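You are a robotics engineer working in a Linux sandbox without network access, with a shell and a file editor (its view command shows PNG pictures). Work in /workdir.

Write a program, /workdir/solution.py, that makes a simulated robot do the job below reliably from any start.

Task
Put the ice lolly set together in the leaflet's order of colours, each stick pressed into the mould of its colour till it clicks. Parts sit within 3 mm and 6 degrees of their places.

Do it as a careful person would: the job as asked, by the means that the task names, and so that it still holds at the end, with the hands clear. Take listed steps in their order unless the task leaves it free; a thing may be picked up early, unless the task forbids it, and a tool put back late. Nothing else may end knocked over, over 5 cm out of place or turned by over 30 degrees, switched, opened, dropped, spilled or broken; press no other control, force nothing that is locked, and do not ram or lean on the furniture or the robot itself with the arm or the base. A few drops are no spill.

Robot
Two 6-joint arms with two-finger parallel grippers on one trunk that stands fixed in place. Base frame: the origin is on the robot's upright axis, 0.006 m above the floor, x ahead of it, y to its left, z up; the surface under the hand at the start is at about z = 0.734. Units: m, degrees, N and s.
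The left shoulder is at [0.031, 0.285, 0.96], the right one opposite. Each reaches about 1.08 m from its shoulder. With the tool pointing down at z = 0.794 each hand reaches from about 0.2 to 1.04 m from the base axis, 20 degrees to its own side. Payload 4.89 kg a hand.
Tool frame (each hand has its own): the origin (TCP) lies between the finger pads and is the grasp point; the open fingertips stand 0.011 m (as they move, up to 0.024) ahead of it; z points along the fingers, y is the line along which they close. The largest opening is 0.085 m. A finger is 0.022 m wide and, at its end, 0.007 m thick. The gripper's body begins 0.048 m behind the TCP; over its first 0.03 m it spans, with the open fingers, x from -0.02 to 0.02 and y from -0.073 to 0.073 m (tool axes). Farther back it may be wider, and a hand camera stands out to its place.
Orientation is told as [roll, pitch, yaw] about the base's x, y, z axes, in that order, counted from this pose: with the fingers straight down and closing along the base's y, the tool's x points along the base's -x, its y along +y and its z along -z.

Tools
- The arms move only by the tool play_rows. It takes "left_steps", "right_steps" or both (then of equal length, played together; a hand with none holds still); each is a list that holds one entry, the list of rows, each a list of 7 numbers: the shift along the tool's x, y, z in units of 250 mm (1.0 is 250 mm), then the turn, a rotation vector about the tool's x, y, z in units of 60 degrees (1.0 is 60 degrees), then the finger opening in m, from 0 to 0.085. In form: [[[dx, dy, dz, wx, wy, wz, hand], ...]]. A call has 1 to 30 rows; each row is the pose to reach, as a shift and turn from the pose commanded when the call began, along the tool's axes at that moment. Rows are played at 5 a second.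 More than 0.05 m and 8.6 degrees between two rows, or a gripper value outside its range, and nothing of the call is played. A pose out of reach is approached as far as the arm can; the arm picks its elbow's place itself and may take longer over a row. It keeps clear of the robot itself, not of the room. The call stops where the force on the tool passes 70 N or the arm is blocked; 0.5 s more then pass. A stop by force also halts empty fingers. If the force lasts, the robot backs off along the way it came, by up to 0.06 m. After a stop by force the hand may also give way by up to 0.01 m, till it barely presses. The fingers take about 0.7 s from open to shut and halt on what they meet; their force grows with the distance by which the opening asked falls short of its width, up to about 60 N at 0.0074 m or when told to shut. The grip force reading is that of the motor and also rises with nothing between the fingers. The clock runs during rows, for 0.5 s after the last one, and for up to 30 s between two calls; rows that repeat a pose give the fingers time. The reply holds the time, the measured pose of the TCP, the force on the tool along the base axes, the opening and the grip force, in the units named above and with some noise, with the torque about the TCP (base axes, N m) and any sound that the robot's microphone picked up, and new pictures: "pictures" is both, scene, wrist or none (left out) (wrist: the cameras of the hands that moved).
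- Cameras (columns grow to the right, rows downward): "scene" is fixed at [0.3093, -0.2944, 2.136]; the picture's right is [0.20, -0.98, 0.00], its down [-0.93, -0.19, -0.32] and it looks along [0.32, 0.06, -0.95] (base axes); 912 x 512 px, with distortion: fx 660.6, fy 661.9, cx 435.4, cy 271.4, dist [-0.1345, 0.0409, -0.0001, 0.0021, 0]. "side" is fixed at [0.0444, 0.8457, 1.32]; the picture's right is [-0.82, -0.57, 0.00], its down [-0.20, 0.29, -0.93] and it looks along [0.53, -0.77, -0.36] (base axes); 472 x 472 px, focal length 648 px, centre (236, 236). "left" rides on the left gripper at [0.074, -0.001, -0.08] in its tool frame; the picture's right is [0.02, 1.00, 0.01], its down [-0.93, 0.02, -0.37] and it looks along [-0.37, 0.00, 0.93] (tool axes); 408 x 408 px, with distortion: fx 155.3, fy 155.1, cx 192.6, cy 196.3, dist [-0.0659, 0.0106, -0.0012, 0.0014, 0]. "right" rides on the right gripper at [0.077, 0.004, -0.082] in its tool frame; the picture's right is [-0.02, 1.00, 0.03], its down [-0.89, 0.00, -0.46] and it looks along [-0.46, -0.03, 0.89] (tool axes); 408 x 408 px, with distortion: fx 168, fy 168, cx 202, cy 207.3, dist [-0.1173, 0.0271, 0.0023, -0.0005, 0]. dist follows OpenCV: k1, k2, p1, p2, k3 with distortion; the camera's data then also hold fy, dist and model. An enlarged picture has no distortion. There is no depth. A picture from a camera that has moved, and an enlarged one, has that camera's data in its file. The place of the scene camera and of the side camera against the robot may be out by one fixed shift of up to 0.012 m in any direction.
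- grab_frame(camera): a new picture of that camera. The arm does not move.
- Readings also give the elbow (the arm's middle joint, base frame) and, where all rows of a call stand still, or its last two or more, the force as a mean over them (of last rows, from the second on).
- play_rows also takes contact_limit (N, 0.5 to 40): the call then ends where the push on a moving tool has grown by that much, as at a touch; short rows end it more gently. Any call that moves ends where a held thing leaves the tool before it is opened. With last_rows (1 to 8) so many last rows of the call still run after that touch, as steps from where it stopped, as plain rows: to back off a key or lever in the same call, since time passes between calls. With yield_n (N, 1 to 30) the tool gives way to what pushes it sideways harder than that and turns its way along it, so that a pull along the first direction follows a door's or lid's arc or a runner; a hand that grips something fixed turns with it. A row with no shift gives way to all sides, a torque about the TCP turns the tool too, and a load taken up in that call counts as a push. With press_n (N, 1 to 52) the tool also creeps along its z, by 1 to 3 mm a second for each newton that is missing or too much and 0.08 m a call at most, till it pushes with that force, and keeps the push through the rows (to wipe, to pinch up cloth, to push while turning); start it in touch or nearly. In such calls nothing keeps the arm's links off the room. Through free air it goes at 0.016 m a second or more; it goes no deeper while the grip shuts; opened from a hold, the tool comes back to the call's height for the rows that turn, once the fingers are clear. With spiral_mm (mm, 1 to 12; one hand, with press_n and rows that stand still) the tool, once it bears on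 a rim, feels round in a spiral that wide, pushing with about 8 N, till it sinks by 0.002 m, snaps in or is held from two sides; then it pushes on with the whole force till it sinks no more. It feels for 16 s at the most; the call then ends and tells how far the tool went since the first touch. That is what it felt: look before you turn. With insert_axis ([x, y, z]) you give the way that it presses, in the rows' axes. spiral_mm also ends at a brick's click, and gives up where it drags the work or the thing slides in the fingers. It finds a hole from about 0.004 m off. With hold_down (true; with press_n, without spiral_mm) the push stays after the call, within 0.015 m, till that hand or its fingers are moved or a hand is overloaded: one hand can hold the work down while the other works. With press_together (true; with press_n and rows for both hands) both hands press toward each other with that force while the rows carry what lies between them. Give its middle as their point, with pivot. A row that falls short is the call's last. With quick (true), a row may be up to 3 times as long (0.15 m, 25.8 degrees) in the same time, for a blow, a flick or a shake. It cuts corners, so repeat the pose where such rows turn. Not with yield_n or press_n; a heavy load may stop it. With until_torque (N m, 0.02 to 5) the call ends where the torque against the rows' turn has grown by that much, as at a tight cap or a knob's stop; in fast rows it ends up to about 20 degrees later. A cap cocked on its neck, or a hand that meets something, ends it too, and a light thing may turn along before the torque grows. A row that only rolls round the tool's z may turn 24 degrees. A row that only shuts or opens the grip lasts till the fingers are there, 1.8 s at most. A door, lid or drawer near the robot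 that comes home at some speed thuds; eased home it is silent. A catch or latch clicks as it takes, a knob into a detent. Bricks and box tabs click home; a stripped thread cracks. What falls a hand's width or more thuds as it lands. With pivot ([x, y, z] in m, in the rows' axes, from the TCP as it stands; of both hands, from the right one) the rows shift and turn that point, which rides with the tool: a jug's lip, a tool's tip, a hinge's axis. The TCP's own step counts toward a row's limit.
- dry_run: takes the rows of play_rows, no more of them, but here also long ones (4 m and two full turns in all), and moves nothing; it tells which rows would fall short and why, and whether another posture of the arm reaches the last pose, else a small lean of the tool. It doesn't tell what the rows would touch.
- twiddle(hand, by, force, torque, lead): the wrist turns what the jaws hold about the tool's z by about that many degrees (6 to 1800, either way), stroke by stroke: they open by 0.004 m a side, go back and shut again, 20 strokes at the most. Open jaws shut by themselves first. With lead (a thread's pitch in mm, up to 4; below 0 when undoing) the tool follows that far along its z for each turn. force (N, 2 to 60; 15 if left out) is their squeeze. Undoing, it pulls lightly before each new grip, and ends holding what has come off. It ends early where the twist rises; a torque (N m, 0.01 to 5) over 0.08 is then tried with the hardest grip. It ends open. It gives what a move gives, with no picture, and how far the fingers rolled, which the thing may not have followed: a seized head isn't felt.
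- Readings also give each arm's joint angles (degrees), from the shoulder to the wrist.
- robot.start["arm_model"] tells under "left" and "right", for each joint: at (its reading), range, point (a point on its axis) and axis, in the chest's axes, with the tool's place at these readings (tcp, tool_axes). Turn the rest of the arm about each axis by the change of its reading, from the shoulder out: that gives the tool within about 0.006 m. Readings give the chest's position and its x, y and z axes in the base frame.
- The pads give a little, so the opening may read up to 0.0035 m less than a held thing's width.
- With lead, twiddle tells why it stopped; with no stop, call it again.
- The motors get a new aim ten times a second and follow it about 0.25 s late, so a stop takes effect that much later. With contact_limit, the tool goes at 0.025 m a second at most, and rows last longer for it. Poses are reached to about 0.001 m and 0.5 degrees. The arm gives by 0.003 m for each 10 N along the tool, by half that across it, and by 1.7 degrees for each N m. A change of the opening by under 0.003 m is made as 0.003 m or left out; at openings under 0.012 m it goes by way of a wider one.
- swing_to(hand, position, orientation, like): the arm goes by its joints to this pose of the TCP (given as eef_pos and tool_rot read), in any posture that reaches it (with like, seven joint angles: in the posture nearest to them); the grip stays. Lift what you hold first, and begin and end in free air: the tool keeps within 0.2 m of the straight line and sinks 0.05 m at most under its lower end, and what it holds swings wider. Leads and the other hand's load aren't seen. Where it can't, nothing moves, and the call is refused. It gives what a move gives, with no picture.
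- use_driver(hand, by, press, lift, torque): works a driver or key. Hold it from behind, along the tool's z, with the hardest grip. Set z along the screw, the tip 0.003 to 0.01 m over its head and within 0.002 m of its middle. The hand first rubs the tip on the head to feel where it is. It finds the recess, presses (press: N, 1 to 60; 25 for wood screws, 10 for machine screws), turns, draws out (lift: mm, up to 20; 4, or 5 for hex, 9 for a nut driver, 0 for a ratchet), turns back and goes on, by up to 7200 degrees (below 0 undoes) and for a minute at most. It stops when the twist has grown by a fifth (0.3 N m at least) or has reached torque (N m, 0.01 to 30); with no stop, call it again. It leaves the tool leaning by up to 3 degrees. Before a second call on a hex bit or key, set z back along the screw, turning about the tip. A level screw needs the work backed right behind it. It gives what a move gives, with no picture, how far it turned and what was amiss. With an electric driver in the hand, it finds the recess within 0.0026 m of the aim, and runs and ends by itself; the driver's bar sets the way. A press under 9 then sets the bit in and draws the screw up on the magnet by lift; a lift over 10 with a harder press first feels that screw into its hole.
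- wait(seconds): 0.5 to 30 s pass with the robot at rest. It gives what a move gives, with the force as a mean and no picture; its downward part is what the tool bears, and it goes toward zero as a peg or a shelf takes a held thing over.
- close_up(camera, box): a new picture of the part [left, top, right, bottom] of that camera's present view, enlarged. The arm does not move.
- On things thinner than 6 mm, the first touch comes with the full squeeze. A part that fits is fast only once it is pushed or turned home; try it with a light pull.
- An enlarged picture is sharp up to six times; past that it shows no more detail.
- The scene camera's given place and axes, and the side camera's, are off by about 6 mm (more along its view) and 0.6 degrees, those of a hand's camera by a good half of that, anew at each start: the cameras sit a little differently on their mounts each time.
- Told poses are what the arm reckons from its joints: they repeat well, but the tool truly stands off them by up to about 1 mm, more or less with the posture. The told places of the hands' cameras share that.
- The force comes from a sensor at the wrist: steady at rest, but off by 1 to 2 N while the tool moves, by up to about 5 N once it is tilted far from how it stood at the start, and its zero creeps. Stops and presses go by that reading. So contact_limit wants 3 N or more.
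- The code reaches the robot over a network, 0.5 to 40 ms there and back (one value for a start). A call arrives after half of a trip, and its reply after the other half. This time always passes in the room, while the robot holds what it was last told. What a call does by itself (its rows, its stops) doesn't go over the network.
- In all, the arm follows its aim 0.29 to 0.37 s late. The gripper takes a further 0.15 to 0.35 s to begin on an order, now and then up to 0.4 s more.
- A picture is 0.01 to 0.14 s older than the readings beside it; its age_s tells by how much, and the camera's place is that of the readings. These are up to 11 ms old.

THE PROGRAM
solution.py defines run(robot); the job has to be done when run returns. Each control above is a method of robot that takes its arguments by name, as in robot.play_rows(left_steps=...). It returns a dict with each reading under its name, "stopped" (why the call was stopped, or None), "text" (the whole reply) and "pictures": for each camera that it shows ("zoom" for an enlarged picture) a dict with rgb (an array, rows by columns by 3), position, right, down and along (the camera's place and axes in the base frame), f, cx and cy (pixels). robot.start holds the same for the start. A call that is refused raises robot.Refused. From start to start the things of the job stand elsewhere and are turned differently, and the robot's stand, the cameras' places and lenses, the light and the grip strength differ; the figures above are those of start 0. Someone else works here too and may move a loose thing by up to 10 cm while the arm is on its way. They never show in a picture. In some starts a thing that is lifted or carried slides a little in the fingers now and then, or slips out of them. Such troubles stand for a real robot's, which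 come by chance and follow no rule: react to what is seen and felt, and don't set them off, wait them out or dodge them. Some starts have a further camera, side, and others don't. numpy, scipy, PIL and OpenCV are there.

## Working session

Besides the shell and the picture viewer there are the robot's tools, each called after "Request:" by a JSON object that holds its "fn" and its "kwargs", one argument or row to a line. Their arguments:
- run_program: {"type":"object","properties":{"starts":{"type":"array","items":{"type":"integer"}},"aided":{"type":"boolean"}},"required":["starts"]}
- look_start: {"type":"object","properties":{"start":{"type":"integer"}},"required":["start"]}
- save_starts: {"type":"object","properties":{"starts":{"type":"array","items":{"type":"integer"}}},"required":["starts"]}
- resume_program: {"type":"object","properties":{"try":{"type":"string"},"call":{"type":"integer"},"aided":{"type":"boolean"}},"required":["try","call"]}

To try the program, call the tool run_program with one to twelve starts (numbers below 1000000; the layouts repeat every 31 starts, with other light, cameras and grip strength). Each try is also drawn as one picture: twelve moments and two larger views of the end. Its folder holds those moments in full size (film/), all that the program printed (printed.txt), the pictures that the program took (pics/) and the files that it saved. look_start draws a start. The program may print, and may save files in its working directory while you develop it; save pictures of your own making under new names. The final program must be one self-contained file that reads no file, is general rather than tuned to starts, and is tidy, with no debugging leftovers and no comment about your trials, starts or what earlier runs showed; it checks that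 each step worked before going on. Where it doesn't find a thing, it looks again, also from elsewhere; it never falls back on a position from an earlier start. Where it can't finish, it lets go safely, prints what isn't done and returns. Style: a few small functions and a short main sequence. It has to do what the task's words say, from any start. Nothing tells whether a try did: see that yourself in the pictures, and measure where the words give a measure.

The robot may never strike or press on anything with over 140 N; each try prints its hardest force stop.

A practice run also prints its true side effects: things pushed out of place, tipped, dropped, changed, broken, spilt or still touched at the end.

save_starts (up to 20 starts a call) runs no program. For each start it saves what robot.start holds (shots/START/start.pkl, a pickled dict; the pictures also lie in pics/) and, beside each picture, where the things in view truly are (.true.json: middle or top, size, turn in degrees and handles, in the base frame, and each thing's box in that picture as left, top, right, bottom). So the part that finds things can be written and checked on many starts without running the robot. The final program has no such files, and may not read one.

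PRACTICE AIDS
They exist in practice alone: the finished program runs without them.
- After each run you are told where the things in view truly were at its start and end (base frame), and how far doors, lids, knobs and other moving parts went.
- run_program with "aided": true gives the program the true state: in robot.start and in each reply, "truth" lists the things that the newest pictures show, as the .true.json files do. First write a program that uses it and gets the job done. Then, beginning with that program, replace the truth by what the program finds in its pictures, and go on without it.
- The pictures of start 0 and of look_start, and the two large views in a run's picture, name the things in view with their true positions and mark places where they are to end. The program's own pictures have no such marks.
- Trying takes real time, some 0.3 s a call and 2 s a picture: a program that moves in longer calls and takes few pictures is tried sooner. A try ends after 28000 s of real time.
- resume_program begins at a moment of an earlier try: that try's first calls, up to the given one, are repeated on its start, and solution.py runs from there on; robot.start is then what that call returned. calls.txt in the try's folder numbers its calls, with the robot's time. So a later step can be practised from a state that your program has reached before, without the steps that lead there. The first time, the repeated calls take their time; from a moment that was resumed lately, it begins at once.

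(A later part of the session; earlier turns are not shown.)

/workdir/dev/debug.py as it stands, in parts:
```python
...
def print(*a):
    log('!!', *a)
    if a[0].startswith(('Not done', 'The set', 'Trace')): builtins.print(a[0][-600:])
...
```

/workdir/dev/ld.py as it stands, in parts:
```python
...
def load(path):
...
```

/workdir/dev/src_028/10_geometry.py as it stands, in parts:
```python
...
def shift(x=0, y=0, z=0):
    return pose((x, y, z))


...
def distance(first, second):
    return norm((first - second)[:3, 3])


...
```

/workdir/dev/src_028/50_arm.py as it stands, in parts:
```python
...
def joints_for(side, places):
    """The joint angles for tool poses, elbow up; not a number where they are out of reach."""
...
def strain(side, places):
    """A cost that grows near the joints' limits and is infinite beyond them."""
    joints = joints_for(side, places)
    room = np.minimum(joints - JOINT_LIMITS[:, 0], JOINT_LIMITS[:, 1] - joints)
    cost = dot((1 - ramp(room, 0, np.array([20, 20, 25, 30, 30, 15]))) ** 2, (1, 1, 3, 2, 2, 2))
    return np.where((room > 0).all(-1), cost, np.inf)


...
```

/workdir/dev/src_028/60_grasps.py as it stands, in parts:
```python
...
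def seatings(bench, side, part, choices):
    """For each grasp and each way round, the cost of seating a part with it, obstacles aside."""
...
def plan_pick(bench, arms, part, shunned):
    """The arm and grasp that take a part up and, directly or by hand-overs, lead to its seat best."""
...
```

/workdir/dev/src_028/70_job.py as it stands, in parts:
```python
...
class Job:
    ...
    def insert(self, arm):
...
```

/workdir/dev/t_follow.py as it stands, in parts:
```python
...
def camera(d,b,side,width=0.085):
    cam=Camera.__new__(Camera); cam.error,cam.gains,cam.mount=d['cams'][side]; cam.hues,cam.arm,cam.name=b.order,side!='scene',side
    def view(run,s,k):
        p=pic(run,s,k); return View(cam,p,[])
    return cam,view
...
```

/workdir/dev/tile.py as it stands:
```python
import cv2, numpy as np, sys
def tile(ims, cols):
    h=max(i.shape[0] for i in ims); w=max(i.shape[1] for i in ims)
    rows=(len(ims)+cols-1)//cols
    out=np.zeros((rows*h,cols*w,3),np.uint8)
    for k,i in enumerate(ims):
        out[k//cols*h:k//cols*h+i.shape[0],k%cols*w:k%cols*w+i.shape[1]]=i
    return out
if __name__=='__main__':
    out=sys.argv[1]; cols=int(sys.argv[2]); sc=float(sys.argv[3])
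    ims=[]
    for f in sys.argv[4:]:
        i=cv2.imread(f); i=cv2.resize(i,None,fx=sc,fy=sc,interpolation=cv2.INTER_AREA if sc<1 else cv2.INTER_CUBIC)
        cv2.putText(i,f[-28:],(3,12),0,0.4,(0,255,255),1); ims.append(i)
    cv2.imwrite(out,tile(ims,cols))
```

```bash
cd /workdir && cat src/30_vision.py; cat dev/debug.py dev/ld.py; cat dev/rep dev/lg dev/sh
```

```text
# ---------------------------------------------------------------- pictures

def told_pose(picture):
    return pose(picture["position"], np.transpose([picture[k] for k in ("right", "down", "along")]))


def sample(image, pixels):
    pixels = np.float32(pixels)
    return cv2.remap(image, pixels[..., 0], pixels[..., 1], cv2.INTER_LINEAR)


def edge_field(rgb):
    """The squared colour gradient with its angle doubled, so that both polarities look alike."""
    smooth = cv2.GaussianBlur(np.sqrt(rgb + 0.03), (0, 0), 0.8)
    dx, dy = cv2.Scharr(smooth, -1, 1, 0) / 32, cv2.Scharr(smooth, -1, 0, 1) / 32
    return np.dstack([dot(dx, dx) - dot(dy, dy), 2 * dot(dx, dy)])


def strength(field, angle):
    """How strong an edge is whose normal has that angle."""
    return np.sqrt(np.maximum(field[..., 0] * np.cos(2 * angle) + field[..., 1] * np.sin(2 * angle), 0))


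def hue_gap(hue, reference):
    return (hue - reference + 180) % 360 - 180


class View:
    """A close-up with the pose of its camera."""

    def __init__(self, camera, picture, fingers=()):
        self.camera, self.told, self.fingers = camera, told_pose(picture), list(fingers)
        self.focal, self.centre = picture["f"], np.array([picture["cx"], picture["cy"]])
        self.raw = np.float32(picture["rgb"]) / 255
        self.edges = edge_field(self.raw)
        self.grain = 0.003 + 2 * np.sqrt(np.median(norm(self.edges[::4, ::4], axis=2)))

    @property
    def place(self):
        return self.told @ self.camera.error

    @property
    def eye(self):
        return self.place[:3, 3]

    def project(self, points):
        local = apply(inv(self.place), points)
        return self.centre + self.focal * local[..., :2] / np.maximum(local[..., 2:], MM)

    def flat(self, plane, half_width, half_height, cell):
        """The picture as if it were painted on a plane, in cells of a given size."""
        xs, ys = (cell * np.arange(-round(h / cell), round(h / cell) + 1) for h in (half_width, half_height))
        grid = np.dstack(np.broadcast_arrays(xs, ys[:, None], 0))
        blur = 0.35 * cell * self.focal / norm(plane[:3, 3] - self.eye)
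        return sample(cv2.GaussianBlur(self.raw, (0, 0), blur), self.project(apply(plane, grid)))

    def colours(self, points):
        return sample(self.raw, self.project(points)[None])

    def visible(self, thing, others=()):
        """The indices of the thing's edge samples that should show."""
        shape = thing.shape
        ray = thing.inward(self.eye) - shape.points
        first, second = dot(ray, shape.first) > 0, dot(ray, shape.second) > 0
        shown = np.flatnonzero((first != second) | (shape.sharp & first))
        points = thing.outward(shape.probes[shown])
        pixels = self.project(points)
        keep = ((pixels > 3) & (pixels < np.array(self.raw.shape[1::-1]) - 4)).all(1)
        for other in [thing, *others, *self.fingers]:
            keep[keep] = ~other.hides(points[keep], self.eye)
        return shown[keep]


class Camera:
    """A camera, fixed or on an arm, with its mounting error and its white balance."""

    def __init__(self, robot, name, arm=None):
        self.robot, self.name, self.arm = robot, name, arm
        self.frame = robot.start["pictures"].get(name) or robot.grab_frame(camera=name)["pictures"][name]
        self.mount = inv(arm.place) @ told_pose(self.frame) if arm else told_pose(self.frame)
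        self.error, self.gains, self.hues = np.eye(4), np.ones(3), dict(HUES)

    @property
    def place(self):
        return (self.arm.place if self.arm else np.eye(4)) @ self.mount @ self.error

    def tones(self, rgb):
        """Hue, saturation and overexposure of pixels. Overexposure turns warm hues toward yellow."""
        hue, saturation, _ = cv2.split(cv2.cvtColor(np.float32(rgb * self.gains), cv2.COLOR_RGB2HSV))
        return hue, saturation, ramp(rgb.max(2), 0.88, 0.98)

    def likeness(self, rgb, colour):
        """How much each pixel looks like a colour, from 0 to 1."""
        hue, saturation, glare = self.tones(rgb)
        if colour == "grey":
            return ramp(-saturation, -0.35, -0.2) * rgb.any(2)
        if colour == "pale blue":
            return ramp(-abs(hue - 190), -70, -45) * ramp(saturation, 0.01, 0.06)
        off = hue_gap(hue, self.hues[colour])
        if HUES[colour] < 60:
            return ramp(8 * glare - abs(off - 8 * glare), -15, -9) * ramp(saturation, 0.3, 0.85)
        return ramp(-abs(off), -35, -20) * ramp(saturation, 0.2, 0.4)

    def close_up(self, box):
        picture = self.robot.close_up(camera=self.name, box=[int(v) for v in box])["pictures"]["zoom"]
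        return View(self, picture, [gripper(self.arm.place, self.arm.width, False)] if self.arm else [])

    def overview(self):
        return self.close_up([0, 0, *self.frame["rgb"].shape[1::-1]])

    def look(self, point, radius):
        """A close-up of what lies within a radius of a point."""
        frame, local = self.frame, apply(inv(self.place), point)
        depth, size = max(local[2], 0.02), np.array(frame["rgb"].shape[1::-1])
        k1, k2 = (0, 0) if frame.get("dist") is None else frame["dist"][:2]
        square = min(norm(local[:2] / depth) ** 2, 3)
        pixel = frame["f"] * local[:2] / depth * (1 + k1 * square + k2 * square ** 2) + (frame["cx"], frame["cy"])
        half = np.clip(frame["f"] * radius / depth, size.min() / 12, size.min() / 2)
        pixel = np.clip(pixel, half, size - half)
        return self.close_up([*(pixel - half), *(pixel + half)])


# ---------------------------------------------------------------- fitting shapes to pictures

Match = namedtuple("Match", "view thing shown pixels normals weights")
Freedom = namedtuple("Freedom", "doubt effect change")


def projected(view, thing, shown):
    """The shown edge samples as points, as pixels and with their normals in the picture."""
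    points = thing.outward(thing.shape.points[shown])
    pixels = view.project(points)
    along = unit(view.project(points + MM * thing.shape.tangents[shown] @ thing.place[:3, :3].T) - pixels)
    return points, pixels, along[:, ::-1] * (1, -1)


def scan(view, thing, reach, others=()):
    """The thing at the few shifts within a reach that put it best on the picture's edges."""
    shown = view.visible(thing, others)
    if len(shown) < 20:
        return []
    points, _, normals = projected(view, thing, shown[::len(shown) // 150 + 1])
    shifts = reach * np.array(list(itertools.product(np.linspace(-1, 1, 21), repeat=3))) @ view.place[:3, :3].T
    field = cv2.GaussianBlur(view.edges, (0, 0), 0.03 * reach * view.focal / norm(thing.middle - view.eye))
    edges = strength(sample(field, view.project(points + shifts[:, None])), np.arctan2(*normals.T[::-1]))
    scores = (edges / (edges + 2 * view.grain)).mean(1)
    return [thing.at(pose(step) @ thing.place) for step in shifts[np.argsort(-scores)[:5]]]


def match(view, thing, shown, reach):
    """For each shown edge sample, the picture's edge that lies within reach of it."""
    _, pixels, normals = projected(view, thing, shown)
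    span = max(3, round(reach * view.focal / norm(thing.middle - view.eye)))
    offsets = np.arange(-span - 1, span + 2)
    lines = pixels[:, None] + offsets[:, None] * normals[:, None]
    profile = strength(sample(view.edges, lines), np.arctan2(normals[:, 1:], normals[:, :1]))
    before, here, after = profile[:, :-2], profile[:, 1:-1], profile[:, 2:]
    quality = ((here > before) & (here >= after)) * here ** 2 / (here + view.grain) ** 2
    best = np.arange(len(shown)), (quality * np.exp(-(offsets[1:-1] / span) ** 2)).argmax(1)
    fraction = (after - before)[best] / (2 * (2 * here - before - after)[best] + 1e-9)
    found = pixels + normals * (best[1] - span + np.clip(fraction, -0.5, 0.5))[:, None]
    return Match(view, thing, shown, found, normals, ramp(quality[best], 0.1, 0.5))


def misfit(found):
    """The matched points, how far each lies off its edge, and the direction in which that grows."""
    view, place = found.view, found.view.place
    points = found.thing.outward(found.thing.shape.points[found.shown])
    across = np.c_[found.normals, dot(found.normals, view.centre - found.pixels) / view.focal]
    across = unit(across) @ place[:3, :3].T
    return points, dot(points - place[:3, 3], across), across


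def agreement(matches, tolerance):
    """The share of the shown edges that the pictures bear out."""
    lengths = np.concatenate([m.thing.shape.lengths[m.shown] for m in matches])
    hits = np.concatenate([m.weights * np.exp(-(misfit(m)[1] / tolerance) ** 2) for m in matches])
    return lengths @ hits / max(lengths.sum() + 0.01, 0.12)


def rigid(concerns, frame, change, shift_doubt, turn_doubt):
    """The freedom to shift (mm) and turn (degrees) in a frame, for the matches that it concerns."""
    def effect(found, points, across):
        lever = np.cross(points - frame(found)[:3, 3], across)
        return np.c_[across @ frame(found)[:3, :3], lever @ frame(found)[:3, :3]] * concerns(found)
    return Freedom(np.r_[np.ones(3) * shift_doubt * MM, np.ones(3) * np.radians(turn_doubt)], effect, change)


def movable(things, shift_doubt, turn_doubt, frame=None):
    """The freedom of things to move as one."""
    frame = pose(things[0].middle) if frame is None else frame

    def change(step):
        for thing in things:
            thing.place = frame @ twisted(step) @ inv(frame) @ thing.place
    return rigid(lambda m: m.thing in things, lambda m: frame, change, shift_doubt, turn_doubt)


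def resizable(things, doubt):
    """The freedom of things to grow by one common share."""
    def effect(found, points, across):
        return dot(points - found.thing.place[:3, 3], across)[:, None] * (found.thing in things)

    def change(step):
        for thing in things:
            thing.size *= 1 + step[0]
    return Freedom(np.array([doubt]), effect, change)


def mounting(camera, shift_doubt, turn_doubt):
    """The freedom of a camera to sit off its told pose in all its views."""
    def change(step):
        camera.error = camera.error @ inv(twisted(step))
    return rigid(lambda m: m.view.camera is camera, lambda m: m.view.place, change, shift_doubt, turn_doubt)


def standpoint(view, shift_doubt, turn_doubt):
    """The freedom of one view to have been taken a little off its told pose."""
    def change(step):
        view.told = view.told @ inv(twisted(step))
    return rigid(lambda m: m.view is view, lambda m: view.place, change, shift_doubt, turn_doubt)


def adjust(freedoms, reaches, matcher):
    """Robust least squares on the freedoms, with matches that are taken anew for each reach."""
    doubt = np.concatenate([freedom.doubt for freedom in freedoms])
    ends = np.cumsum([len(freedom.doubt) for freedom in freedoms])
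    total = np.zeros(len(doubt))
    for reach in reaches:
        matches = matcher(reach * MM)
        for spread in (reach / 2 * MM, reach / 4 * MM):
            normal, slope = np.eye(len(doubt)), total.copy()
            for found in matches:
                points, off, across = misfit(found)
                effect = np.hstack([freedom.effect(found, points, across) for freedom in freedoms]) * doubt
                weights = 0.1 * found.weights * spread ** 2 / (spread ** 2 + off ** 2) ** 2
                normal += effect.T * weights @ effect
                slope += effect.T * weights @ off
            step = -np.linalg.solve(normal, slope)
            total += step
            for freedom, part in zip(freedoms, np.split(step * doubt, ends)):
                freedom.change(part)


def fit(things, view, freedoms, others, reaches=(4, 3, 2, 1.5, 1, 1)):
    """Move the things onto their edges in a view. Gives the agreement and the last matches."""
    def matcher(reach):
        shown = [view.visible(thing, [t for t in [*things, *others] if t is not thing]) for thing in things]
        return [match(view, thing, samples, reach) for thing, samples in zip(things, shown) if len(samples)]
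    adjust(freedoms, reaches, matcher)
    matches = matcher(reaches[-1] * MM)
    return agreement(matches, 0.7 * reaches[-1] * MM) if matches else 0, matches


def search(view, guesses, reach, cell, others=(), taken=()):
    """Slide each guess over the table to where its outline and colour suit best; the best first.

    The others may hide it, and the colour of what is taken does not count for it.
    """
    plane, eye = pose(np.median(guesses[0].outward(guesses[0].shape.points), 0)), view.eye
    slack, half = round(reach / cell), round((reach + 1.4 * max(g.shape.radius for g in guesses)) / cell)
    image = view.flat(plane, half * cell, half * cell, cell)
    field = edge_field(image)
    size = np.sqrt(norm(field, axis=2)) + 1e-6
    maps = [(strength(field, k * np.pi / 12) / size) ** 12 * size / (size + 0.012) for k in range(12)]
    maps = [cv2.blur(cv2.dilate(np.float32(m), np.ones((3, 3))), (3, 3)) for m in maps]
    maps = np.uint8(255 * np.array(maps + [view.camera.likeness(image, guesses[0].colour)]))
    windows = np.lib.stride_tricks.sliding_window_view(maps, (2 * slack + 1,) * 2, axis=(1, 2))

    def on_plane(points):
        return (eye + (points - eye) * (plane[2, 3] - eye[2]) / (points[:, 2:] - eye[2]) - plane[:3, 3]) / cell

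    def mean(layers, cells):
        columns, rows = np.clip(np.rint(cells[:, :2]).astype(int) + half - slack, 0, 2 * (half - slack)).T
        return windows[layers, rows, columns].sum(0, np.uint16) / (255.0 * len(rows))

    for thing in taken:
        cells = np.int32(on_plane(thing.outward(thing.shape.points))[:, :2] + half)
        cv2.fillConvexPoly(maps[12], cv2.convexHull(cells), 0)
    results = []
    for guess in guesses:
        shape, shown = guess.shape, view.visible(guess, others)
        if len(shown) > 20:
            shown = shown[::len(shown) // 150 + 1]
            cells = on_plane(guess.outward(shape.points[shown]))
            along = on_plane(guess.outward(shape.points[shown] + MM * shape.tangents[shown])) - cells
            layers = np.rint(np.arctan2(along[:, 0], -along[:, 1]) * 12 / np.pi).astype(int) % 12
            score = mean(layers, cells) + 0.5 * mean(12, on_plane(guess.outward(shape.inner[shown[::3]])))
            row, column = np.unravel_index(score.argmax(), score.shape)
            step = cell * (guess.middle[2] - eye[2]) / (plane[2, 3] - eye[2])
            place = shift((column - slack) * step, (row - slack) * step) @ guess.place
            results.append((score[row, column], guess.at(place)))
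    return sorted(results, key=lambda result: -result[0])




# ================= debugging hooks (dev only)
import re, os, pickle, time, traceback
np.set_printoptions(precision=1, suppress=True, linewidth=200)
DBG = dict(n=0, t=0, truth=[], calls=0, last=None)
import builtins
def log(*a):
    with open('log.txt', 'a') as f: builtins.print(f"[{DBG['t']:.0f} #{DBG['calls']}]", *a, file=f)
def print(*a):
    log('!!', *a)
    if a[0].startswith(('Not done', 'The set', 'Trace')): builtins.print(a[0][-600:])
def shot(view, things, others, text):
    k = 1.5 if view.raw.shape[1] < 500 else 1
    im = cv2.resize(np.uint8(view.raw * 255), None, fx=k, fy=k, interpolation=cv2.INTER_CUBIC)
    for t in things:
        sh = view.visible(t, [o for o in [*things, *others] if o is not t])
        for p in (view.project(t.outward(t.shape.points[sh])) + .5) * k - .5:
            cv2.circle(im, (int(p[0] * 16), int(p[1] * 16)), 10, (255, 0, 255) if t.colour not in ('purple', 'red') else (0, 255, 255), -1, cv2.LINE_AA, 4)
    if k == 1: im = im[:, 150:-150].copy()
    DBG['n'] += 1; text = f"{DBG['n']} {view.camera.name} {text}"
    cv2.putText(im, text, (3, 16), 0, 0.55, (0, 0, 0), 3); cv2.putText(im, text, (3, 16), 0, 0.55, (255, 255, 255), 1)
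    cv2.imwrite(f"d{DBG['n']:03d}.jpg", im[..., ::-1]); return f"d{DBG['n']}"
def terr(t):
    c = [x for x in DBG['truth'] if x['name'].endswith(t.kind)]
    if not c: return ''
    x = min(c, key=lambda x: norm(x['centre'] - t.middle))
    return f"err {(t.middle - x['centre']) * 1000} tilt {np.degrees(np.arccos(min(1, t.place[2, 2]))):.0f}/{x['tilt']}"
class Spy:
    def __init__(s, r): s.r = r; s.start = r.start; s.Refused = r.Refused
    def __getattr__(s, n):
        def f(**k):
            o = getattr(s.r, n)(**k); DBG['calls'] += 1; DBG['t'] = o.get('time', DBG['t']); DBG['last'] = o
            if o.get('truth'): DBG['truth'] = o['truth']
            if n == 'play_rows':
                side = 'left' if 'left_steps' in k else 'right'; F = np.array(o[side + '_wrist_force'])
                if o['stopped'] or o.get('heard') or norm(F) > 9 or 'press_n' in k:
                    log('  .', side, {a: b for a, b in k.items() if a in ('press_n', 'contact_limit')}, np.array(o[side + '_eef_pos']) * 1000, 'F', F, 'g', o[side + '_grip_width'], re.sub(r"stopped in row (\d+).*?: (the )?", r"r\1 ", o["stopped"] or "")[:26], o.get('heard') or '')
            return o
        return f
def wrap(owner, name, after=None, before=None):
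    g = globals() if owner is None else None
    f = g[name] if g else getattr(owner, name)
    def w(*a, **k):
        s = before(*a) if before else None
        r = f(*a, **k)
        if after: after(r, s, *a)
        return r
    if g: g[name] = w
    else: setattr(owner, name, w)
def desc(g): return f"{'top' if g.top else 'low'} w{g.width * 1000:.0f} skew {g.skew} lean {slant(g.hold):.0f} cost {g.cost:.1f}"
wrap(Camera, 'close_up', lambda r, s, *a: DBG.update(view=r, best=0))
wrap(None, 'fit', lambda r, s, *a: DBG.update(best=max(DBG['best'], r[0]), fit=r[0]))
wrap(None, 'adjust', lambda r, s, f, reaches, m: reaches[0] > 50 and log('cal', [(x.view.camera.name[0], x.thing.kind[:7], round(float(agreement([x], .0015)), 2)) for x in m(0)]))
wrap(Bench, 'find_fixture', lambda r, s, b, ov, kind: log('fixture', kind, bool(r), round(DBG['best'], 2), r and shot(DBG['view'], [r[0]], [], kind)))
wrap(Bench, 'name_parts', lambda r, s, b, found, cols: found and log('found', [(str(p), round(float(sc), 2), round(float(g[p.colour]), 1)) for sc, p, g in found]))
wrap(Bench, 'follow', lambda r, s, b, cam, t: (cam.arm or not r) and log('follow', cam.name, t, bool(r), round(DBG['best'], 2), 'moved', (t.middle - s) * 1000, terr(t), shot(DBG['view'], [t], b.besides(t), f'follow {t}')), lambda b, cam, t: t.middle)
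wrap(Bench, 'follow_stand', lambda r, s, b, v: log(' stand', bool(r), round(DBG['best'], 2), 'moved', (b.things['stand'].middle - s) * 1000, shot(v, b.assembly(), b.besides(*b.assembly()), 'stand')), lambda b, v: b.things['stand'].middle)
wrap(None, 'plan_pick', lambda r, s, b, arms, p, sh: log('plan', p, r[0].side, desc(r[1]), 'slant %.0f' % slant(p.place @ r[1].hold), 'room', np.array(finger_room(p.place @ r[1].hold, r[1].width, b.obstacles())) * (1, 1000), '%.1fs' % (time.process_time() - s)), lambda *a: time.process_time())
wrap(None, 'plan_hand_over', lambda r, s, b, g, t: log('hand over', desc(r[0]), 'slants %.0f %.0f' % (slant(r[1] @ g.grasp.hold), slant(r[1] @ r[0].hold)), '%.1fs' % (time.process_time() - s)), lambda *a: time.process_time())
wrap(Job, 'look_at_held', lambda r, s, j, arm: log(' held', round(DBG['best'], 2), 'slid', twist_of(inv(arm.grasp.hold) @ s) * ([1000] * 3 + [57.3] * 3), terr(arm.part), shot(DBG['view'], [arm.part], j.bench.besides(arm.part), 'held')), lambda j, arm: arm.grasp.hold)
wrap(Job, 'grip', lambda r, s, j, arm, p, g: log(' gripped %.1f/%.1f' % (arm.width * 1000, g.width * 1000)), lambda j, arm, p, g: j.other(arm).part and log(' taker sees', round(DBG['best'], 2), twist_of(inv(p.place) @ j.other(arm).place @ inv(j.other(arm).grasp.hold)) * ([1000] * 3 + [57.3] * 3), terr(p), shot(DBG['view'], [p], [gripper(j.other(arm).place, j.other(arm).width)], 'taker')))
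wrap(Arm, 'feel', lambda r, s, arm, *a: arm.part and log(' feel', r, JOB[0].bench.offset(arm.part) * 1000))
wrap(Job, 'press', lambda r, s, j, arm, *a: log(' press', arm.part.clicked, j.bench.offset(arm.part) * 1000))
wrap(Bench, 'offset', lambda r, s, *a: DBG.update(off=r))
wrap(Job, 'seen_seated', lambda r, s, j, cam, p: log('SEATED' if r else 'NOT SEATED', p, round(DBG['fit'], 2), DBG['off'] * 1000, terr(p), shot(DBG['view'], [p], j.bench.besides(p), 'seated')))
JOB = []
wrap(Job, '__init__', lambda r, s, j, *a: JOB.append(j))
def dump(j, name): pickle.dump(dict(level=j.bench.level, size=j.bench.size, order=j.bench.order, built=[str(t) for t in j.bench.built], things={k: (t.kind, t.place, t.size, t.colour) for k, t in j.bench.things.items()}, cams={c.name: (c.error, c.gains, c.mount) for c in [j.scene] + [a.camera for a in j.arms]}), open(name, 'wb'))
wrap(Job, 'survey', lambda r, s, j, *a: (log('surveyed, missing', j.bench.missing(), 'level %.4f size %.4f' % (j.bench.level, j.bench.size)), dump(j, f"bench{DBG['calls']:04d}.pkl")))
plain_run = run
def run(robot):
    try: plain_run(Spy(robot))
    except Exception: print(traceback.format_exc())
    log('cpu', time.process_time())
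wrap(None, 'plan_lift', lambda r, s, *a: r.any() and log(' lift aside', r * 1000))
wrap(Job, 'set_down', lambda r, s, *a: log(' set down'))
def e3(t):
    c = [x['centre'] for x in DBG['truth'] if x['name'].endswith(t.kind)]
    return min([(t.middle - x) * 1000 for x in c], key=norm) if c else np.zeros(3)
wrap(Job, 'sight_seat', lambda r, s, j, arm: r and arm.part.kind == 'stick' and log(' align', (e3(arm.part) - e3(j.bench.things[arm.part.colour + ' mould'])) @ j.bench.seat(arm.part)[:3, :3]))
wrap(None, 'colour_gaps', lambda r, s, *a: DBG.update(gaps=r))
wrap(Bench, 'shows_in_place', lambda r, s, b, cam, p: log('end', p, bool(r), round(DBG['fit'], 2), DBG['off'] * 1000, 'gap %.2f min %.2f' % (DBG['gaps'][p.colour], min(DBG['gaps'].values()))))
import sys, pickle, glob, types
sys.path.insert(0, '/workdir')
src = ''.join(open(f).read() for f in sorted(glob.glob('/workdir/src/*.py')))
exec(compile(src, 'src', 'exec'), globals())
np.set_printoptions(precision=2, suppress=True, linewidth=200)
def load(path):
    d = pickle.load(open(path, 'rb')); b = Bench(d['level']); b.size, b.order, b.size_doubt = d['size'], d['order'], 0
    b.things = {k: Thing(*v) for k, v in d['things'].items()}; b.built = [b.things[k] for k in d['built']]
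    arms = []
    for side in MIRRORS:
        a = Arm.__new__(Arm); a.side = side; a.home = a.place = MIRRORS[side] @ HOME @ MIRRORS[side]; a.part = a.grasp = None; a.width = a.opening = WIDE_OPEN
        a.camera = types.SimpleNamespace(mount=d['cams'][side][2]); arms.append(a)
    return b, arms
#!/bin/bash
# report on the latest (or given) run
cd /workdir; R=${1:-$(ls runs | tail -1 | cut -c1-3)}; dev/tr $R
cat runs/${R}_*/log.txt | grep " align" | sed -E 's/.*align \[(.*)\]/\1/' | python3 -c "
import sys,numpy as np
a=np.loadtxt(sys.stdin); print('align',len(a),a.mean(0).round(2),a.std(0).round(2),np.sort(abs(a[:,1]))[-8:],np.sort(abs(a[:,0]))[-5:])"
python3 dev/presses.py $R | grep -E "FAIL| 4:| 34:" | cut -c1-200
#!/bin/bash
# lg RUN START FROM TO : log lines by call number
awk -v a=$3 -v b=$4 '{n=$2; gsub(/[#\]]/,"",n); if (n+0>=a && n+0<=b) print}' /workdir/runs/$1_start$2/log.txt | sed -E 's/stopped in row ([0-9]+) \([a-z ]+\): the (.{16}).*( snap| thud|$)/r\1 \2\3/; s/\{.contact_limit.: /{cl /; s/  +/ /g; s/\[ /[/g' | cut -c1-${5:-150}
#!/bin/bash
# sh RUN START COLS SCALE n n n
cd /workdir; rm -f v/*.jpg; d=runs/$1_start$2; c=$3; s=$4; shift 4
python3 dev/tile.py v/a.jpg $c $s $(for n in "$@"; do printf "$d/d%03d.jpg " $n; done)
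```

```bash
cd /workdir && dev/lg 029 87 0 140 170 | head -70
```

```text
[7 #4] fixture rack True 0.9 d1
[7 #5] fixture mould board True 0.72 d2
[7 #6] fixture leaflet True 0.62 d3
[7 #7] fixture stand True 0.72 d4
[7 #8] fixture stick board True 0.66 d5
[38 #28] cal [('s', 'rack', 0.93), ('s', 'mould b', 0.8), ('s', 'leaflet', 0.73), ('s', 'stand', 0.92), ('s', 'stick b', 0.76), ('l', 'mould b', 0.57), ('l', 'rack', 0.94
[42 #33] stand True 0.86 moved [0. 0. -0.] d6
[42 #49] found [('purple mould', 0.8, 0.3), ('blue mould', 0.85, 0.0), ('green mould', 0.8, 0.2), ('red mould', 0.79, 0.0), ('yellow mould', 0.83, 0.0), ('orange mould', 
[42 #49] found [('green stick', 0.91, 0.1), ('blue stick', 0.78, 0.1), ('purple stick', 0.78, 0.1), ('orange stick', 0.87, 0.0), ('red stick', 0.88, 0.3), ('yellow stick'
[42 #49] surveyed, missing [] level 0.7410 size 0.9810
[42 #49] plan rack left top w17 skew 0 lean 0 cost 1.0 slant 0 room [0.2 3. ] 0.6s
[64 #51] follow left rack True 0.81 moved [0.7 0.8 -0.6] err [-0.4 0.1 0.6] tilt 0/0 d7
[64 #51] plan rack left top w17 skew 0 lean 0 cost 1.0 slant 0 room [0.2 3. ] 0.4s
[71 #55] gripped 16.4/16.7
[77 #58] held 0.75 slid [0.4 -0. 0.4 -0. -0.1 0.2] err [0.3 0.3 -0.4] tilt 0/0 d8
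[77 #59] stand False 0.36 moved [0. 0. 0.] d9
[81 #62] stand True 0.86 moved [-0.1 -3. -0. ] d10
[85 #64] held 0.73 slid [0.1 0. 0.4 -0.2 0.1 -0. ] err [-0.5 0.3 0.1] tilt 0/0 d11
[85 #65] stand False 0.35 moved [0. 0. 0.] d12
[91 #68] stand True 0.86 moved [0. -2.9 -0. ] d13
[95 #70] held 0.73 slid [0.1 0.1 -0.2 0.1 -0.1 -0. ] err [-0.7 0.2 -0.1] tilt 0/0 d14
[95 #71] stand False 0.37 moved [0. 0. 0.] d15
[101 #74] stand True 0.86 moved [0. -2.9 -0. ] d16
[106 #76] held 0.71 slid [0.1 -0.1 -0.3 0.2 0. 0. ] err [0.1 0.8 0. ] tilt 0/0 d17
[106 #77] stand False 0.39 moved [0. 0. 0.] d18
[112 #80] stand True 0.86 moved [0. -2.9 -0. ] d19
[112 #80] !! Trouble: the rack does not go in.
[117 #82] . left {cl 4} [500.2 349.4 764.7] F [0.3 -0.3 1.6] g 0.0164 r12 force on the tool chan 
[117 #82] feel True [415.7 276.3 -66.7]
[119 #84] set down
[122 #88] stand True 0.86 moved [0.1 0. 0. ] d20
[122 #103] fixture rack True 0.87 d21
[122 #103] surveyed, missing [] level 0.7410 size 0.9810
[122 #103] !! Trouble: the right camera can't be brought to look there.
[122 #106] stand True 0.85 moved [-0. 0. 0.] d22
[122 #121] fixture rack True 0.89 d23
[122 #121] surveyed, missing [] level 0.7410 size 0.9810
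[122 #121] !! Trouble: the right camera can't be brought to look there.
[122 #124] stand True 0.86 moved [-0. 0. 0.] d24
[122 #139] fixture rack True 0.89 d25
[122 #139] surveyed, missing [] level 0.7410 size 0.9810
[122 #139] !! Trouble: the right camera can't be brought to look there.
```

```bash
cd /workdir && grep -n -E "yellow|!!" runs/029_start81/log.txt | cut -c1-190 | head -60; echo; grep -n -E "!!|plan|follow" runs/029_start86/log.txt | cut -c1-190 | head -50
```

```text
8:[47 #52] found [('blue mould', 0.83, 0.0), ('green mould', 0.81, 0.1), ('orange mould', 0.81, 0.1), ('red mould', 0.83, 0.0), ('yellow mould', 0.8, 0.0), ('purple mould', 0.92, 0.2)]
9:[47 #52] found [('green stick', 0.88, 0.0), ('blue stick', 0.84, 0.0), ('purple stick', 0.86, 0.1), ('orange stick', 0.85, 0.2), ('red stick', 0.86, 0.0), ('yellow stick', 0.85, 0.1)]
37:[153 #95] plan yellow mould left top w49 skew 0 lean 10 cost 0.0 slant 10 room [0. 6.] 0.2s
38:[166 #99] follow left yellow mould True 0.8 moved [ 1.4 -0.5 -3.9] err [-0.1  0.1  0.8] tilt 0/0 d19
39:[166 #99] plan yellow mould left top w49 skew 0 lean 10 cost 0.0 slant 10 room [0. 6.] 0.1s
47:[191 #112] SEATED yellow mould 0.8 [ 0.1 -0.2  0.2] err [-0.1 -0.3  0.2] tilt 0/0 d23
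109:[363 #204] plan yellow stick right low w4 skew 0 lean 150 cost 0.6 slant 38 room [0.3 3. ] 0.3s
110:[372 #207] follow right yellow stick True 0.64 moved [-2.3  6.4 11.4] err [0.6 5.3 0.7] tilt 133/112 d49
111:[372 #207] !! Trouble: no hand can get at the yellow stick.
113:[387 #249] found [('yellow stick', 0.64, 0.0)]
115:[440 #251] follow left yellow stick False 0.84 moved [0. 0. 0.] err [  2.2 -38.7   2.6] tilt 2/0 d51
116:[440 #251] plan yellow stick left top w12 skew 0 lean 0 cost 0.0 slant 2 room [0. 6.] 0.3s
117:[449 #253] follow left yellow stick False 0.83 moved [0. 0. 0.] err [  2.2 -38.7   2.6] tilt 2/0 d52
118:[449 #253] !! Trouble: the yellow stick is not where it was.
121:[468 #267] follow left yellow stick False 0.84 moved [0. 0. 0.] err [  2.3 -38.8   2. ] tilt 2/0 d54
122:[468 #267] plan yellow stick left top w12 skew 0 lean 20 cost 0.0 slant 18 room [0. 6.] 0.5s
123:[477 #269] follow left yellow stick False 0.74 moved [0. 0. 0.] err [  2.3 -38.8   2. ] tilt 2/0 d55
124:[477 #269] !! Trouble: the yellow stick is not where it was.
127:[494 #282] follow left yellow stick False 0.85 moved [0. 0. 0.] err [  2.4 -38.8   1.5] tilt 2/0 d57
128:[494 #282] plan yellow stick left top w22 skew 0 lean 0 cost 1.0 slant 2 room [0. 6.] 0.7s
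129:[504 #284] follow left yellow stick False 0.8 moved [0. 0. 0.] err [  2.4 -38.8   1.5] tilt 2/0 d58
130:[504 #284] !! Trouble: the yellow stick is not where it was.
133:[521 #297] follow left yellow stick False 0.86 moved [0. 0. 0.] err [  2.4 -38.8   1.1] tilt 2/0 d60
134:[521 #297] plan yellow stick left top w12 skew 0 lean 20 cost 0.0 slant 22 room [0. 6.] 0.7s
135:[530 #299] follow left yellow stick False 0.78 moved [0. 0. 0.] err [  2.4 -38.8   1.1] tilt 2/0 d61
136:[530 #299] !! Trouble: the yellow stick is not where it was.
139:[547 #312] follow left yellow stick False 0.84 moved [0. 0. 0.] err [  2.6 -38.9   0.6] tilt 2/0 d63
140:[547 #312] plan yellow stick left top w22 skew 0 lean 0 cost 1.0 slant 2 room [0. 6.] 0.7s
141:[557 #314] follow left yellow stick False 0.53 moved [0. 0. 0.] err [  2.6 -38.9   0.6] tilt 2/0 d64
142:[557 #314] !! Trouble: the yellow stick is not where it was.
204:[765 #421] plan yellow stick left top w12 skew 0 lean 0 cost 0.0 slant 2 room [0. 6.] 0.4s
205:[776 #425] follow left yellow stick False 0.82 moved [0. 0. 0.] err [  2.6 -38.9   0.2] tilt 2/0 d82
206:[776 #425] !! Trouble: the yellow stick is not where it was.
209:[793 #434] follow left yellow stick False 0.86 moved [0. 0. 0.] err [  1.3 -38.7   3.7] tilt 1/0 d84
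210:[793 #434] plan yellow stick left top w12 skew 0 lean 20 cost 0.0 slant 19 room [0. 6.] 0.6s
211:[802 #436] follow left yellow stick False 0.73 moved [0. 0. 0.] err [  1.3 -38.7   3.7] tilt 1/0 d85
212:[802 #436] !! Trouble: the yellow stick is not where it was.
215:[819 #445] follow left yellow stick False 0.85 moved [0. 0. 0.] err [  1.3 -38.6   3.9] tilt 1/0 d87
216:[819 #445] plan yellow stick left top w12 skew 0 lean 20 cost 0.0 slant 21 room [0. 6.] 0.7s
217:[830 #447] follow left yellow stick False 0.86 moved [0. 0. 0.] err [  1.3 -38.6   3.9] tilt 1/0 d88
218:[830 #447] !! Trouble: the yellow stick is not where it was.
221:[848 #456] follow left yellow stick False 0.85 moved [0. 0. 0.] err [  1.3 -38.6   3.4] tilt 2/0 d90
222:[848 #456] plan yellow stick left top w22 skew 0 lean 0 cost 1.0 slant 2 room [0. 6.] 0.8s
223:[859 #458] follow left yellow stick False 0.73 moved [0. 0. 0.] err [  1.3 -38.6   3.4] tilt 2/0 d91
224:[859 #458] !! Trouble: the yellow stick is not where it was.
227:[876 #467] follow left yellow stick False 0.84 moved [0. 0. 0.] err [  1.2 -38.6   4.3] tilt 2/0 d93
228:[876 #467] plan yellow stick left top w22 skew 0 lean 0 cost 1.0 slant 2 room [0. 6.] 0.8s
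229:[888 #469] follow left yellow stick False 0.8 moved [0. 0. 0.] err [  1.2 -38.6   4.3] tilt 2/0 d94
230:[888 #469] !! Trouble: the yellow stick is not where it was.
233:[906 #478] follow left yellow stick False 0.83 moved [0. 0. 0.] err [  1.2 -38.6   3.7] tilt 2/0 d96
234:[906 #478] plan yellow stick left top w12 skew 0 lean 0 cost 0.0 slant 2 room [0. 6.] 0.8s
235:[919 #480] follow left yellow stick False 0.78 moved [0. 0. 0.] err [  1.2 -38.6   3.7] tilt 2/0 d97
236:[919 #480] !! Trouble: the yellow stick is not where it was.
245:[932 #494] !! Not done: yellow stick.

11:[43 #50] plan rack left top w61 skew 0 lean 0 cost 0.0 slant 0 room [0. 6.] 0.3s
12:[64 #52] follow left rack True 0.96 moved [ 0.2 -0.4 -0.3] err [-0.1 -0.2 -0.7] tilt 0/0 d7
13:[64 #52] plan rack left top w61 skew 0 lean 0 cost 0.0 slant 0 room [0. 6.] 0.3s
22:[83 #65] plan green mould left top w49 skew 0 lean 0 cost 0.0 slant 0 room [0. 6.] 0.4s
23:[86 #67] follow left green mould True 0.83 moved [-0.2  0.   1.3] err [-0.1  0.8  0.2] tilt 0/0 d12
24:[86 #67] plan green mould left top w49 skew 0 lean 0 cost 0.0 slant 0 room [0. 6.] 0.2s
33:[108 #80] plan orange mould left top w49 skew 0 lean 0 cost 0.0 slant 0 room [0. 6.] 0.1s
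34:[112 #82] follow left orange mould True 0.89 moved [-0.  -0.5  1.9] err [-0.1 -0.1  1.2] tilt 0/0 d17
35:[112 #82] plan orange mould left top w49 skew 0 lean 0 cost 0.0 slant 0 room [0. 6.] 0.1s
44:[132 #95] plan blue mould left top w49 skew 0 lean 0 cost 0.0 slant 2 room [0. 6.] 0.5s
45:[136 #97] follow left blue mould True 0.85 moved [-0.5 -1.6  0.7] err [-0.   1.   0.3] tilt 0/0 d22
46:[136 #97] plan blue mould left top w49 skew 0 lean 0 cost 0.0 slant 0 room [0. 6.] 0.3s
55:[157 #110] plan yellow mould left top w49 skew 0 lean 30 cost 0.4 slant 30 room [0. 6.] 0.1s
56:[161 #112] follow left yellow mould True 0.88 moved [ 1.2  0.2 -2.1] err [ 0.4 -0.1  0.8] tilt 1/0 d27
57:[161 #112] plan yellow mould left top w49 skew 0 lean 30 cost 0.4 slant 31 room [0. 6.] 0.1s
60:[170 #117] !! Trouble: the yellow mould slipped out of the fingers.
64:[186 #138] follow left yellow mould True 0.92 moved [ 0.5  0.  -0.9] err [ 0.4 -0.2  0.1] tilt 86/86 d29
65:[186 #138] !! Trouble: no hand can get at the yellow mould.
69:[202 #158] follow left yellow mould True 0.93 moved [ 0.9  0.2 -1.1] err [ 0.8 -0.1 -0. ] tilt 86/86 d31
70:[202 #158] !! Trouble: no hand can get at the yellow mould.
74:[219 #178] follow left yellow mould True 0.93 moved [ 0.7  0.  -1. ] err [ 0.7 -0.2 -0. ] tilt 86/86 d33
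75:[219 #178] !! Trouble: no hand can get at the yellow mould.
79:[234 #198] follow left yellow mould True 0.93 moved [ 0.7  0.  -1. ] err [ 0.6 -0.3  0. ] tilt 86/86 d35
80:[234 #198] !! Trouble: no hand can get at the yellow mould.
84:[249 #218] follow left yellow mould True 0.93 moved [ 0.6  0.1 -1.1] err [ 0.5 -0.1 -0. ] tilt 86/86 d37
85:[249 #218] !! Trouble: no hand can get at the yellow mould.
88:[256 #234] plan red mould left top w49 skew 0 lean 0 cost 0.0 slant 4 room [0. 6.] 0.3s
89:[264 #236] follow left red mould True 0.81 moved [-1.4 -2.  -8.1] err [ 0.3 -0.2 -0.4] tilt 0/0 d39
90:[264 #236] plan red mould left top w49 skew 0 lean 0 cost 0.0 slant 0 room [0. 6.] 0.2s
99:[287 #249] plan purple mould left top w49 skew 0 lean 10 cost 0.0 slant 10 room [0. 6.] 0.2s
100:[290 #251] follow left purple mould True 0.85 moved [-0.7 -0.5 -2.9] err [ 0.7 -0.5  0.2] tilt 1/0 d44
101:[290 #251] plan purple mould left top w49 skew 0 lean 10 cost 0.0 slant 10 room [0. 6.] 0.2s
110:[315 #264] plan green stick right top w22 skew 0 lean 100 cost 1.9 slant 4 room [0.4 6. ] 1.3s
111:[328 #268] follow right green stick True 0.78 moved [ 0.8  0.2 -0.1] err [-0.3  0.8 -0.7] tilt 104/104 d49
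112:[328 #268] plan green stick right top w22 skew 0 lean 100 cost 1.9 slant 4 room [0.3 3. ] 0.9s
131:[409 #306] plan orange stick right top w12 skew 0 lean 0 cost 0.0 slant 0 room [0. 6.] 0.2s
132:[413 #308] follow right orange stick True 0.81 moved [ 0.2 -0.3 -1.2] err [-0.2  0.9  0.5] tilt 0/0 d56
133:[413 #308] plan orange stick right top w12 skew 0 lean 0 cost 0.0 slant 0 room [0. 6.] 0.2s
143:[440 #322] plan blue stick right low w10 skew 0 lean 110 cost 0.0 slant 6 room [0. 6.] 0.2s
144:[443 #324] follow right blue stick True 0.84 moved [ 0.5 -0.8 -3.7] err [-0.1  1.4 -1.5] tilt 104/104 d59
145:[443 #324] plan blue stick right low w10 skew 0 lean 110 cost 0.0 slant 6 room [0. 6.] 0.2s
160:[498 #351] plan red stick right top w12 skew 0 lean 0 cost 0.0 slant 0 room [0. 6.] 0.2s
161:[510 #355] follow right red stick True 0.81 moved [ 0.2 -0.9 -2.2] err [-0.1  0.   0.1] tilt 0/0 d64
162:[510 #355] plan red stick right top w12 skew 0 lean 0 cost 0.0 slant 0 room [0. 6.] 0.2s
173:[538 #370] plan purple stick right low w10 skew 0 lean 100 cost 1.1 slant 29 room [0.4 3. ] 0.2s
174:[541 #372] follow right purple stick True 0.68 moved [ 0.2 -4.4 -2.3] err [-2.  -2.4  4.6] tilt 104/104 d67
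175:[541 #372] plan purple stick right low w10 skew 0 lean 100 cost 0.0 slant 14 room [0. 6.] 0.1s
190:[600 #400] !! Trouble: no hand can get at the yellow mould.
194:[614 #413] follow left yellow mould True 0.93 moved [ 0.8  0.2 -1.1] err [ 0.7 -0.1  0. ] tilt 86/86 d73
195:[614 #413] !! Trouble: no hand can get at the yellow mould.
```

```bash
cd /workdir && cat dev/why.py; ls runs/029_start86/*.pkl; OMP_NUM_THREADS=1 python dev/why.py 029 86 "yellow mould" | tail -30; dev/sh 029 86 3 0.8 27 28 29
```

```text
import sys; sys.path.insert(0,'/workdir/dev')
from ld import *
from collections import Counter
def why(b,arms,name):
    p=b.things[name]; print(name,'at',p.middle,'axis',p.place[:3,2],'x',p.place[:3,0], {str(t):round(1000*float(c),1) for t in b.obstacles(p) if (c:=clearance(p,[t],.05))<.049})
    rows=[]
    for g in grasps(p.kind,b.size):
        pl=p.place@g.hold
        if slant(pl)<80:
            st=min(float(sum(strain(a.side,q) for q in (pl,pl@shift(z=-.07),shift(z=.07)@pl))) for a in arms)
            st1=min(float(strain(a.side,pl)) for a in arms)
            if st1<np.inf:
                cl={str(t):round(1000*float(c),1) for t in b.obstacles() if (c:=clearance(gripper(pl,g.width+.003),[t],.004))<.003}
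                rows.append((min(cl.values(),default=3),'top' if g.top else 'low',round(g.width*1000),'z',round(g.hold[2,3]*1000),'lean',round(slant(g.hold)),'slant',round(slant(pl)),'strain',round(st,1),cl))
    for r in sorted(rows,key=lambda r:-r[0])[:6]: print('  ',*r)
    print('  reachable',len(rows))
if __name__=='__main__':
    b,arms=load(sorted(glob.glob(f'/workdir/runs/{sys.argv[1]}_start{sys.argv[2]}/bench*'))[int(sys.argv[4]) if len(sys.argv)>4 else -1]); why(b,arms,sys.argv[3])
runs/029_start86/bench0050.pkl
runs/029_start86/bench0135.pkl
runs/029_start86/bench0155.pkl
runs/029_start86/bench0175.pkl
runs/029_start86/bench0195.pkl
runs/029_start86/bench0215.pkl
runs/029_start86/bench0234.pkl
runs/029_start86/bench0410.pkl
runs/029_start86/bench0423.pkl
runs/029_start86/bench0436.pkl
runs/029_start86/bench0450.pkl
runs/029_start86/bench0463.pkl
runs/029_start86/bench0475.pkl
yellow mould at [1.09 0.28 0.75] axis [0.73 0.68 0.08] x [ 0.07  0.05 -1.  ] {'table': 0.0}
   -1.2 low 42 z 24 lean 120 slant 37 strain 3.6 {'yellow mould': 0.9, 'table': -1.2}
   -2.3 low 42 z 22 lean 130 slant 46 strain 1.9 {'yellow mould': 0.9, 'table': -2.3}
   -3.6 top 49 z 67 lean 120 slant 42 strain 3.3 {'mould board': 2.4, 'yellow mould': -0.6, 'table': -3.6}
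   -3.6 top 49 z 67 lean 120 slant 42 strain 3.3 {'yellow mould': -0.6, 'table': -3.6}
   -3.6 low 42 z 26 lean 120 slant 37 strain 4.6 {'yellow mould': 0.9, 'table': -3.6}
   -4.3 low 42 z 24 lean 130 slant 46 strain 2.4 {'yellow mould': 0.9, 'table': -4.3}
  reachable 200
```

View /workdir/v/a.jpg

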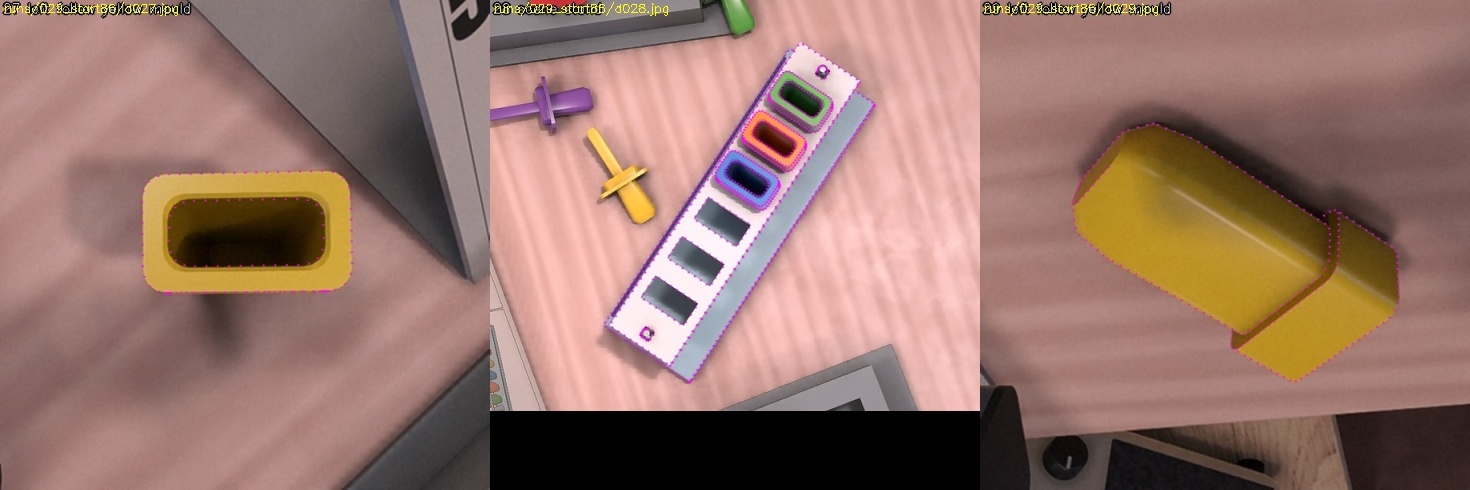

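```bash
cd /workdir && cat > /tmp/t87.py <<'E'
import sys; sys.path.insert(0,'/workdir/dev')
from ld import *
b,arms=load('/workdir/runs/029_start87/bench0049.pkl')
p=b.things['rack']; arm,g=plan_pick(b,arms,p,[])
print(b.things['stand'].place, p.place)
for c,(g_,seat) in seatings(b,arm.side,p,[g]):
    print('cost',c)
    for y in (-.11,.11):
        pl=seat@shift(0,y,.03+.11/3)@g.hold
        print(y,pl[:3,3],distance(pl@arm.camera.mount,seat),strain(arm.side,pl),joints_for(arm.side,pl))
E
OMP_NUM_THREADS=1 python /tmp/t87.py; ls runs/029_start87/pics | sed -n 1,200p | grep -E "^0(8[5-9]|9[0-9])|^10[0-3]" | grep png | tr '\n' ' '; cat dev/t_pads.py | head -30
```

```text
[[-0.08  1.    0.    0.74]
 [-1.   -0.08  0.   -0.09]
 [ 0.    0.    1.    0.74]
 [ 0.    0.    0.    1.  ]] [[ 1.    0.04 -0.    0.84]
 [-0.04  1.   -0.01  0.25]
 [ 0.    0.01  1.    0.76]
 [ 0.    0.    0.    1.  ]]
cost 1.0
-0.11 [ 0.85 -0.1   0.9 ] 0.1742210120076915 inf [24.91   nan   nan   nan 90.   20.39]
0.11 [ 0.63 -0.08  0.9 ] 0.26114756100604425 0.0 [ 30.85  41.31  69.51 110.82  90.    26.33]
cost 1.0
-0.11 [ 0.63 -0.08  0.9 ] 0.1742210120076915 0.0 [  30.85   41.31   69.51  110.82   90.   -153.67]
0.11 [ 0.85 -0.1   0.9 ] 0.26114756100604425 inf [  24.91     nan     nan     nan   90.   -159.61]
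087_zoom.png 088_zoom.png 091_zoom.png 092_zoom.png 095_zoom.png 096_zoom.png 103_zoom.png import sys; sys.path.insert(0,'/workdir/dev')
from ld import *
import json,re,subprocess
def pic(run,s,n):
    f=subprocess.check_output(['/workdir/dev/zp',run,str(s),str(n)]).decode().strip()
    c=json.load(open(f[:-3]+'json')); c['rgb']=cv2.imread(f)[...,::-1].copy(); return c
def over(view,things,k=1.2,others=()):
    im=cv2.resize(np.uint8(view.raw**.6*255),None,fx=k,fy=k,interpolation=cv2.INTER_CUBIC)
    for t,col in zip(things,[(255,0,255),(0,255,0),(0,255,255)]):
        for p in (view.project(t.outward(t.shape.points[view.visible(t,others)]))+.5)*k-.5: cv2.circle(im,(int(p[0]*16),int(p[1]*16)),7,col,-1,cv2.LINE_AA,4)
    return im[...,::-1]
if __name__=='__main__':
  ims=[]
  for s in (5,1,2,3,4,6,7,12):
    d=pickle.load(open(sorted(glob.glob(f'runs/018_start{s}/bench*'))[0],'rb'))
    n=[int(re.search(r'#(\d+)',l)[1]) for l in open(f'runs/018_start{s}/log.txt') if '] cal [' in l][-1]
    cl=[int(l.split()[0]) for l in open(f'runs/018_start{s}/calls.txt') if 'close_up' in l and int(l.split()[0])<=n]
    for side,k in (('left',cl[-5]),('right',cl[-1])):
        cam=types.SimpleNamespace(error=np.eye(4)); view=View(cam,pic('018',s,k)); err,_,mount=d['cams'][side]
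        known=Thing('pads',view.told@inv(mount),shape=Shape(pads(85.2),spacing=1.0))
        import time; t0=time.time(); trials=scan(view,known,0.012)
        res=[(fit([t],view,[movable([t],5,.5,view.place)],[],(1.5,1,1,.7,.7))[0],t) for t in trials]
        sc,t=best_of(res); cal=known.at(view.told@inv(err)@inv(mount))
        print(s,side,round(time.time()-t0,1),np.array(sorted(r[0] for r in res)[::-1][:5]),(t.middle-known.middle)@known.place[:3,:3]*1000,'cal',(cal.middle-known.middle)@known.place[:3,:3]*1000)
        if s in(5,12): ims.append(over(view,[t],2.2)[250:700])
  cv2.imwrite('v/a.jpg',np.vstack([np.hstack(ims[:2]),np.hstack(ims[2:])]))
```

```bash
cd /workdir && sed -n 86,106p runs/029_start87/calls.txt | cut -c1-140; python dev/tile.py v/a.jpg 2 0.8 runs/029_start87/pics/{087,091,092,095}_zoom.png
```

```text
86 121.8 s close_up
87 122.0 s close_up
88 122.2 s close_up
89 122.3 s close_up
90 122.5 s close_up
91 122.8 s close_up
92 122.9 s close_up
93 123.0 s close_up
94 123.2 s close_up
95 123.3 s close_up
96 123.4 s close_up
97 123.7 s close_up
98 124.1 s close_up
99 124.5 s close_up
100 124.7 s close_up
101 124.8 s close_up
102 125.2 s close_up
103 125.4 s close_up
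104 127.4 s close_up
105 127.6 s close_up
106 127.8 s close_up
```

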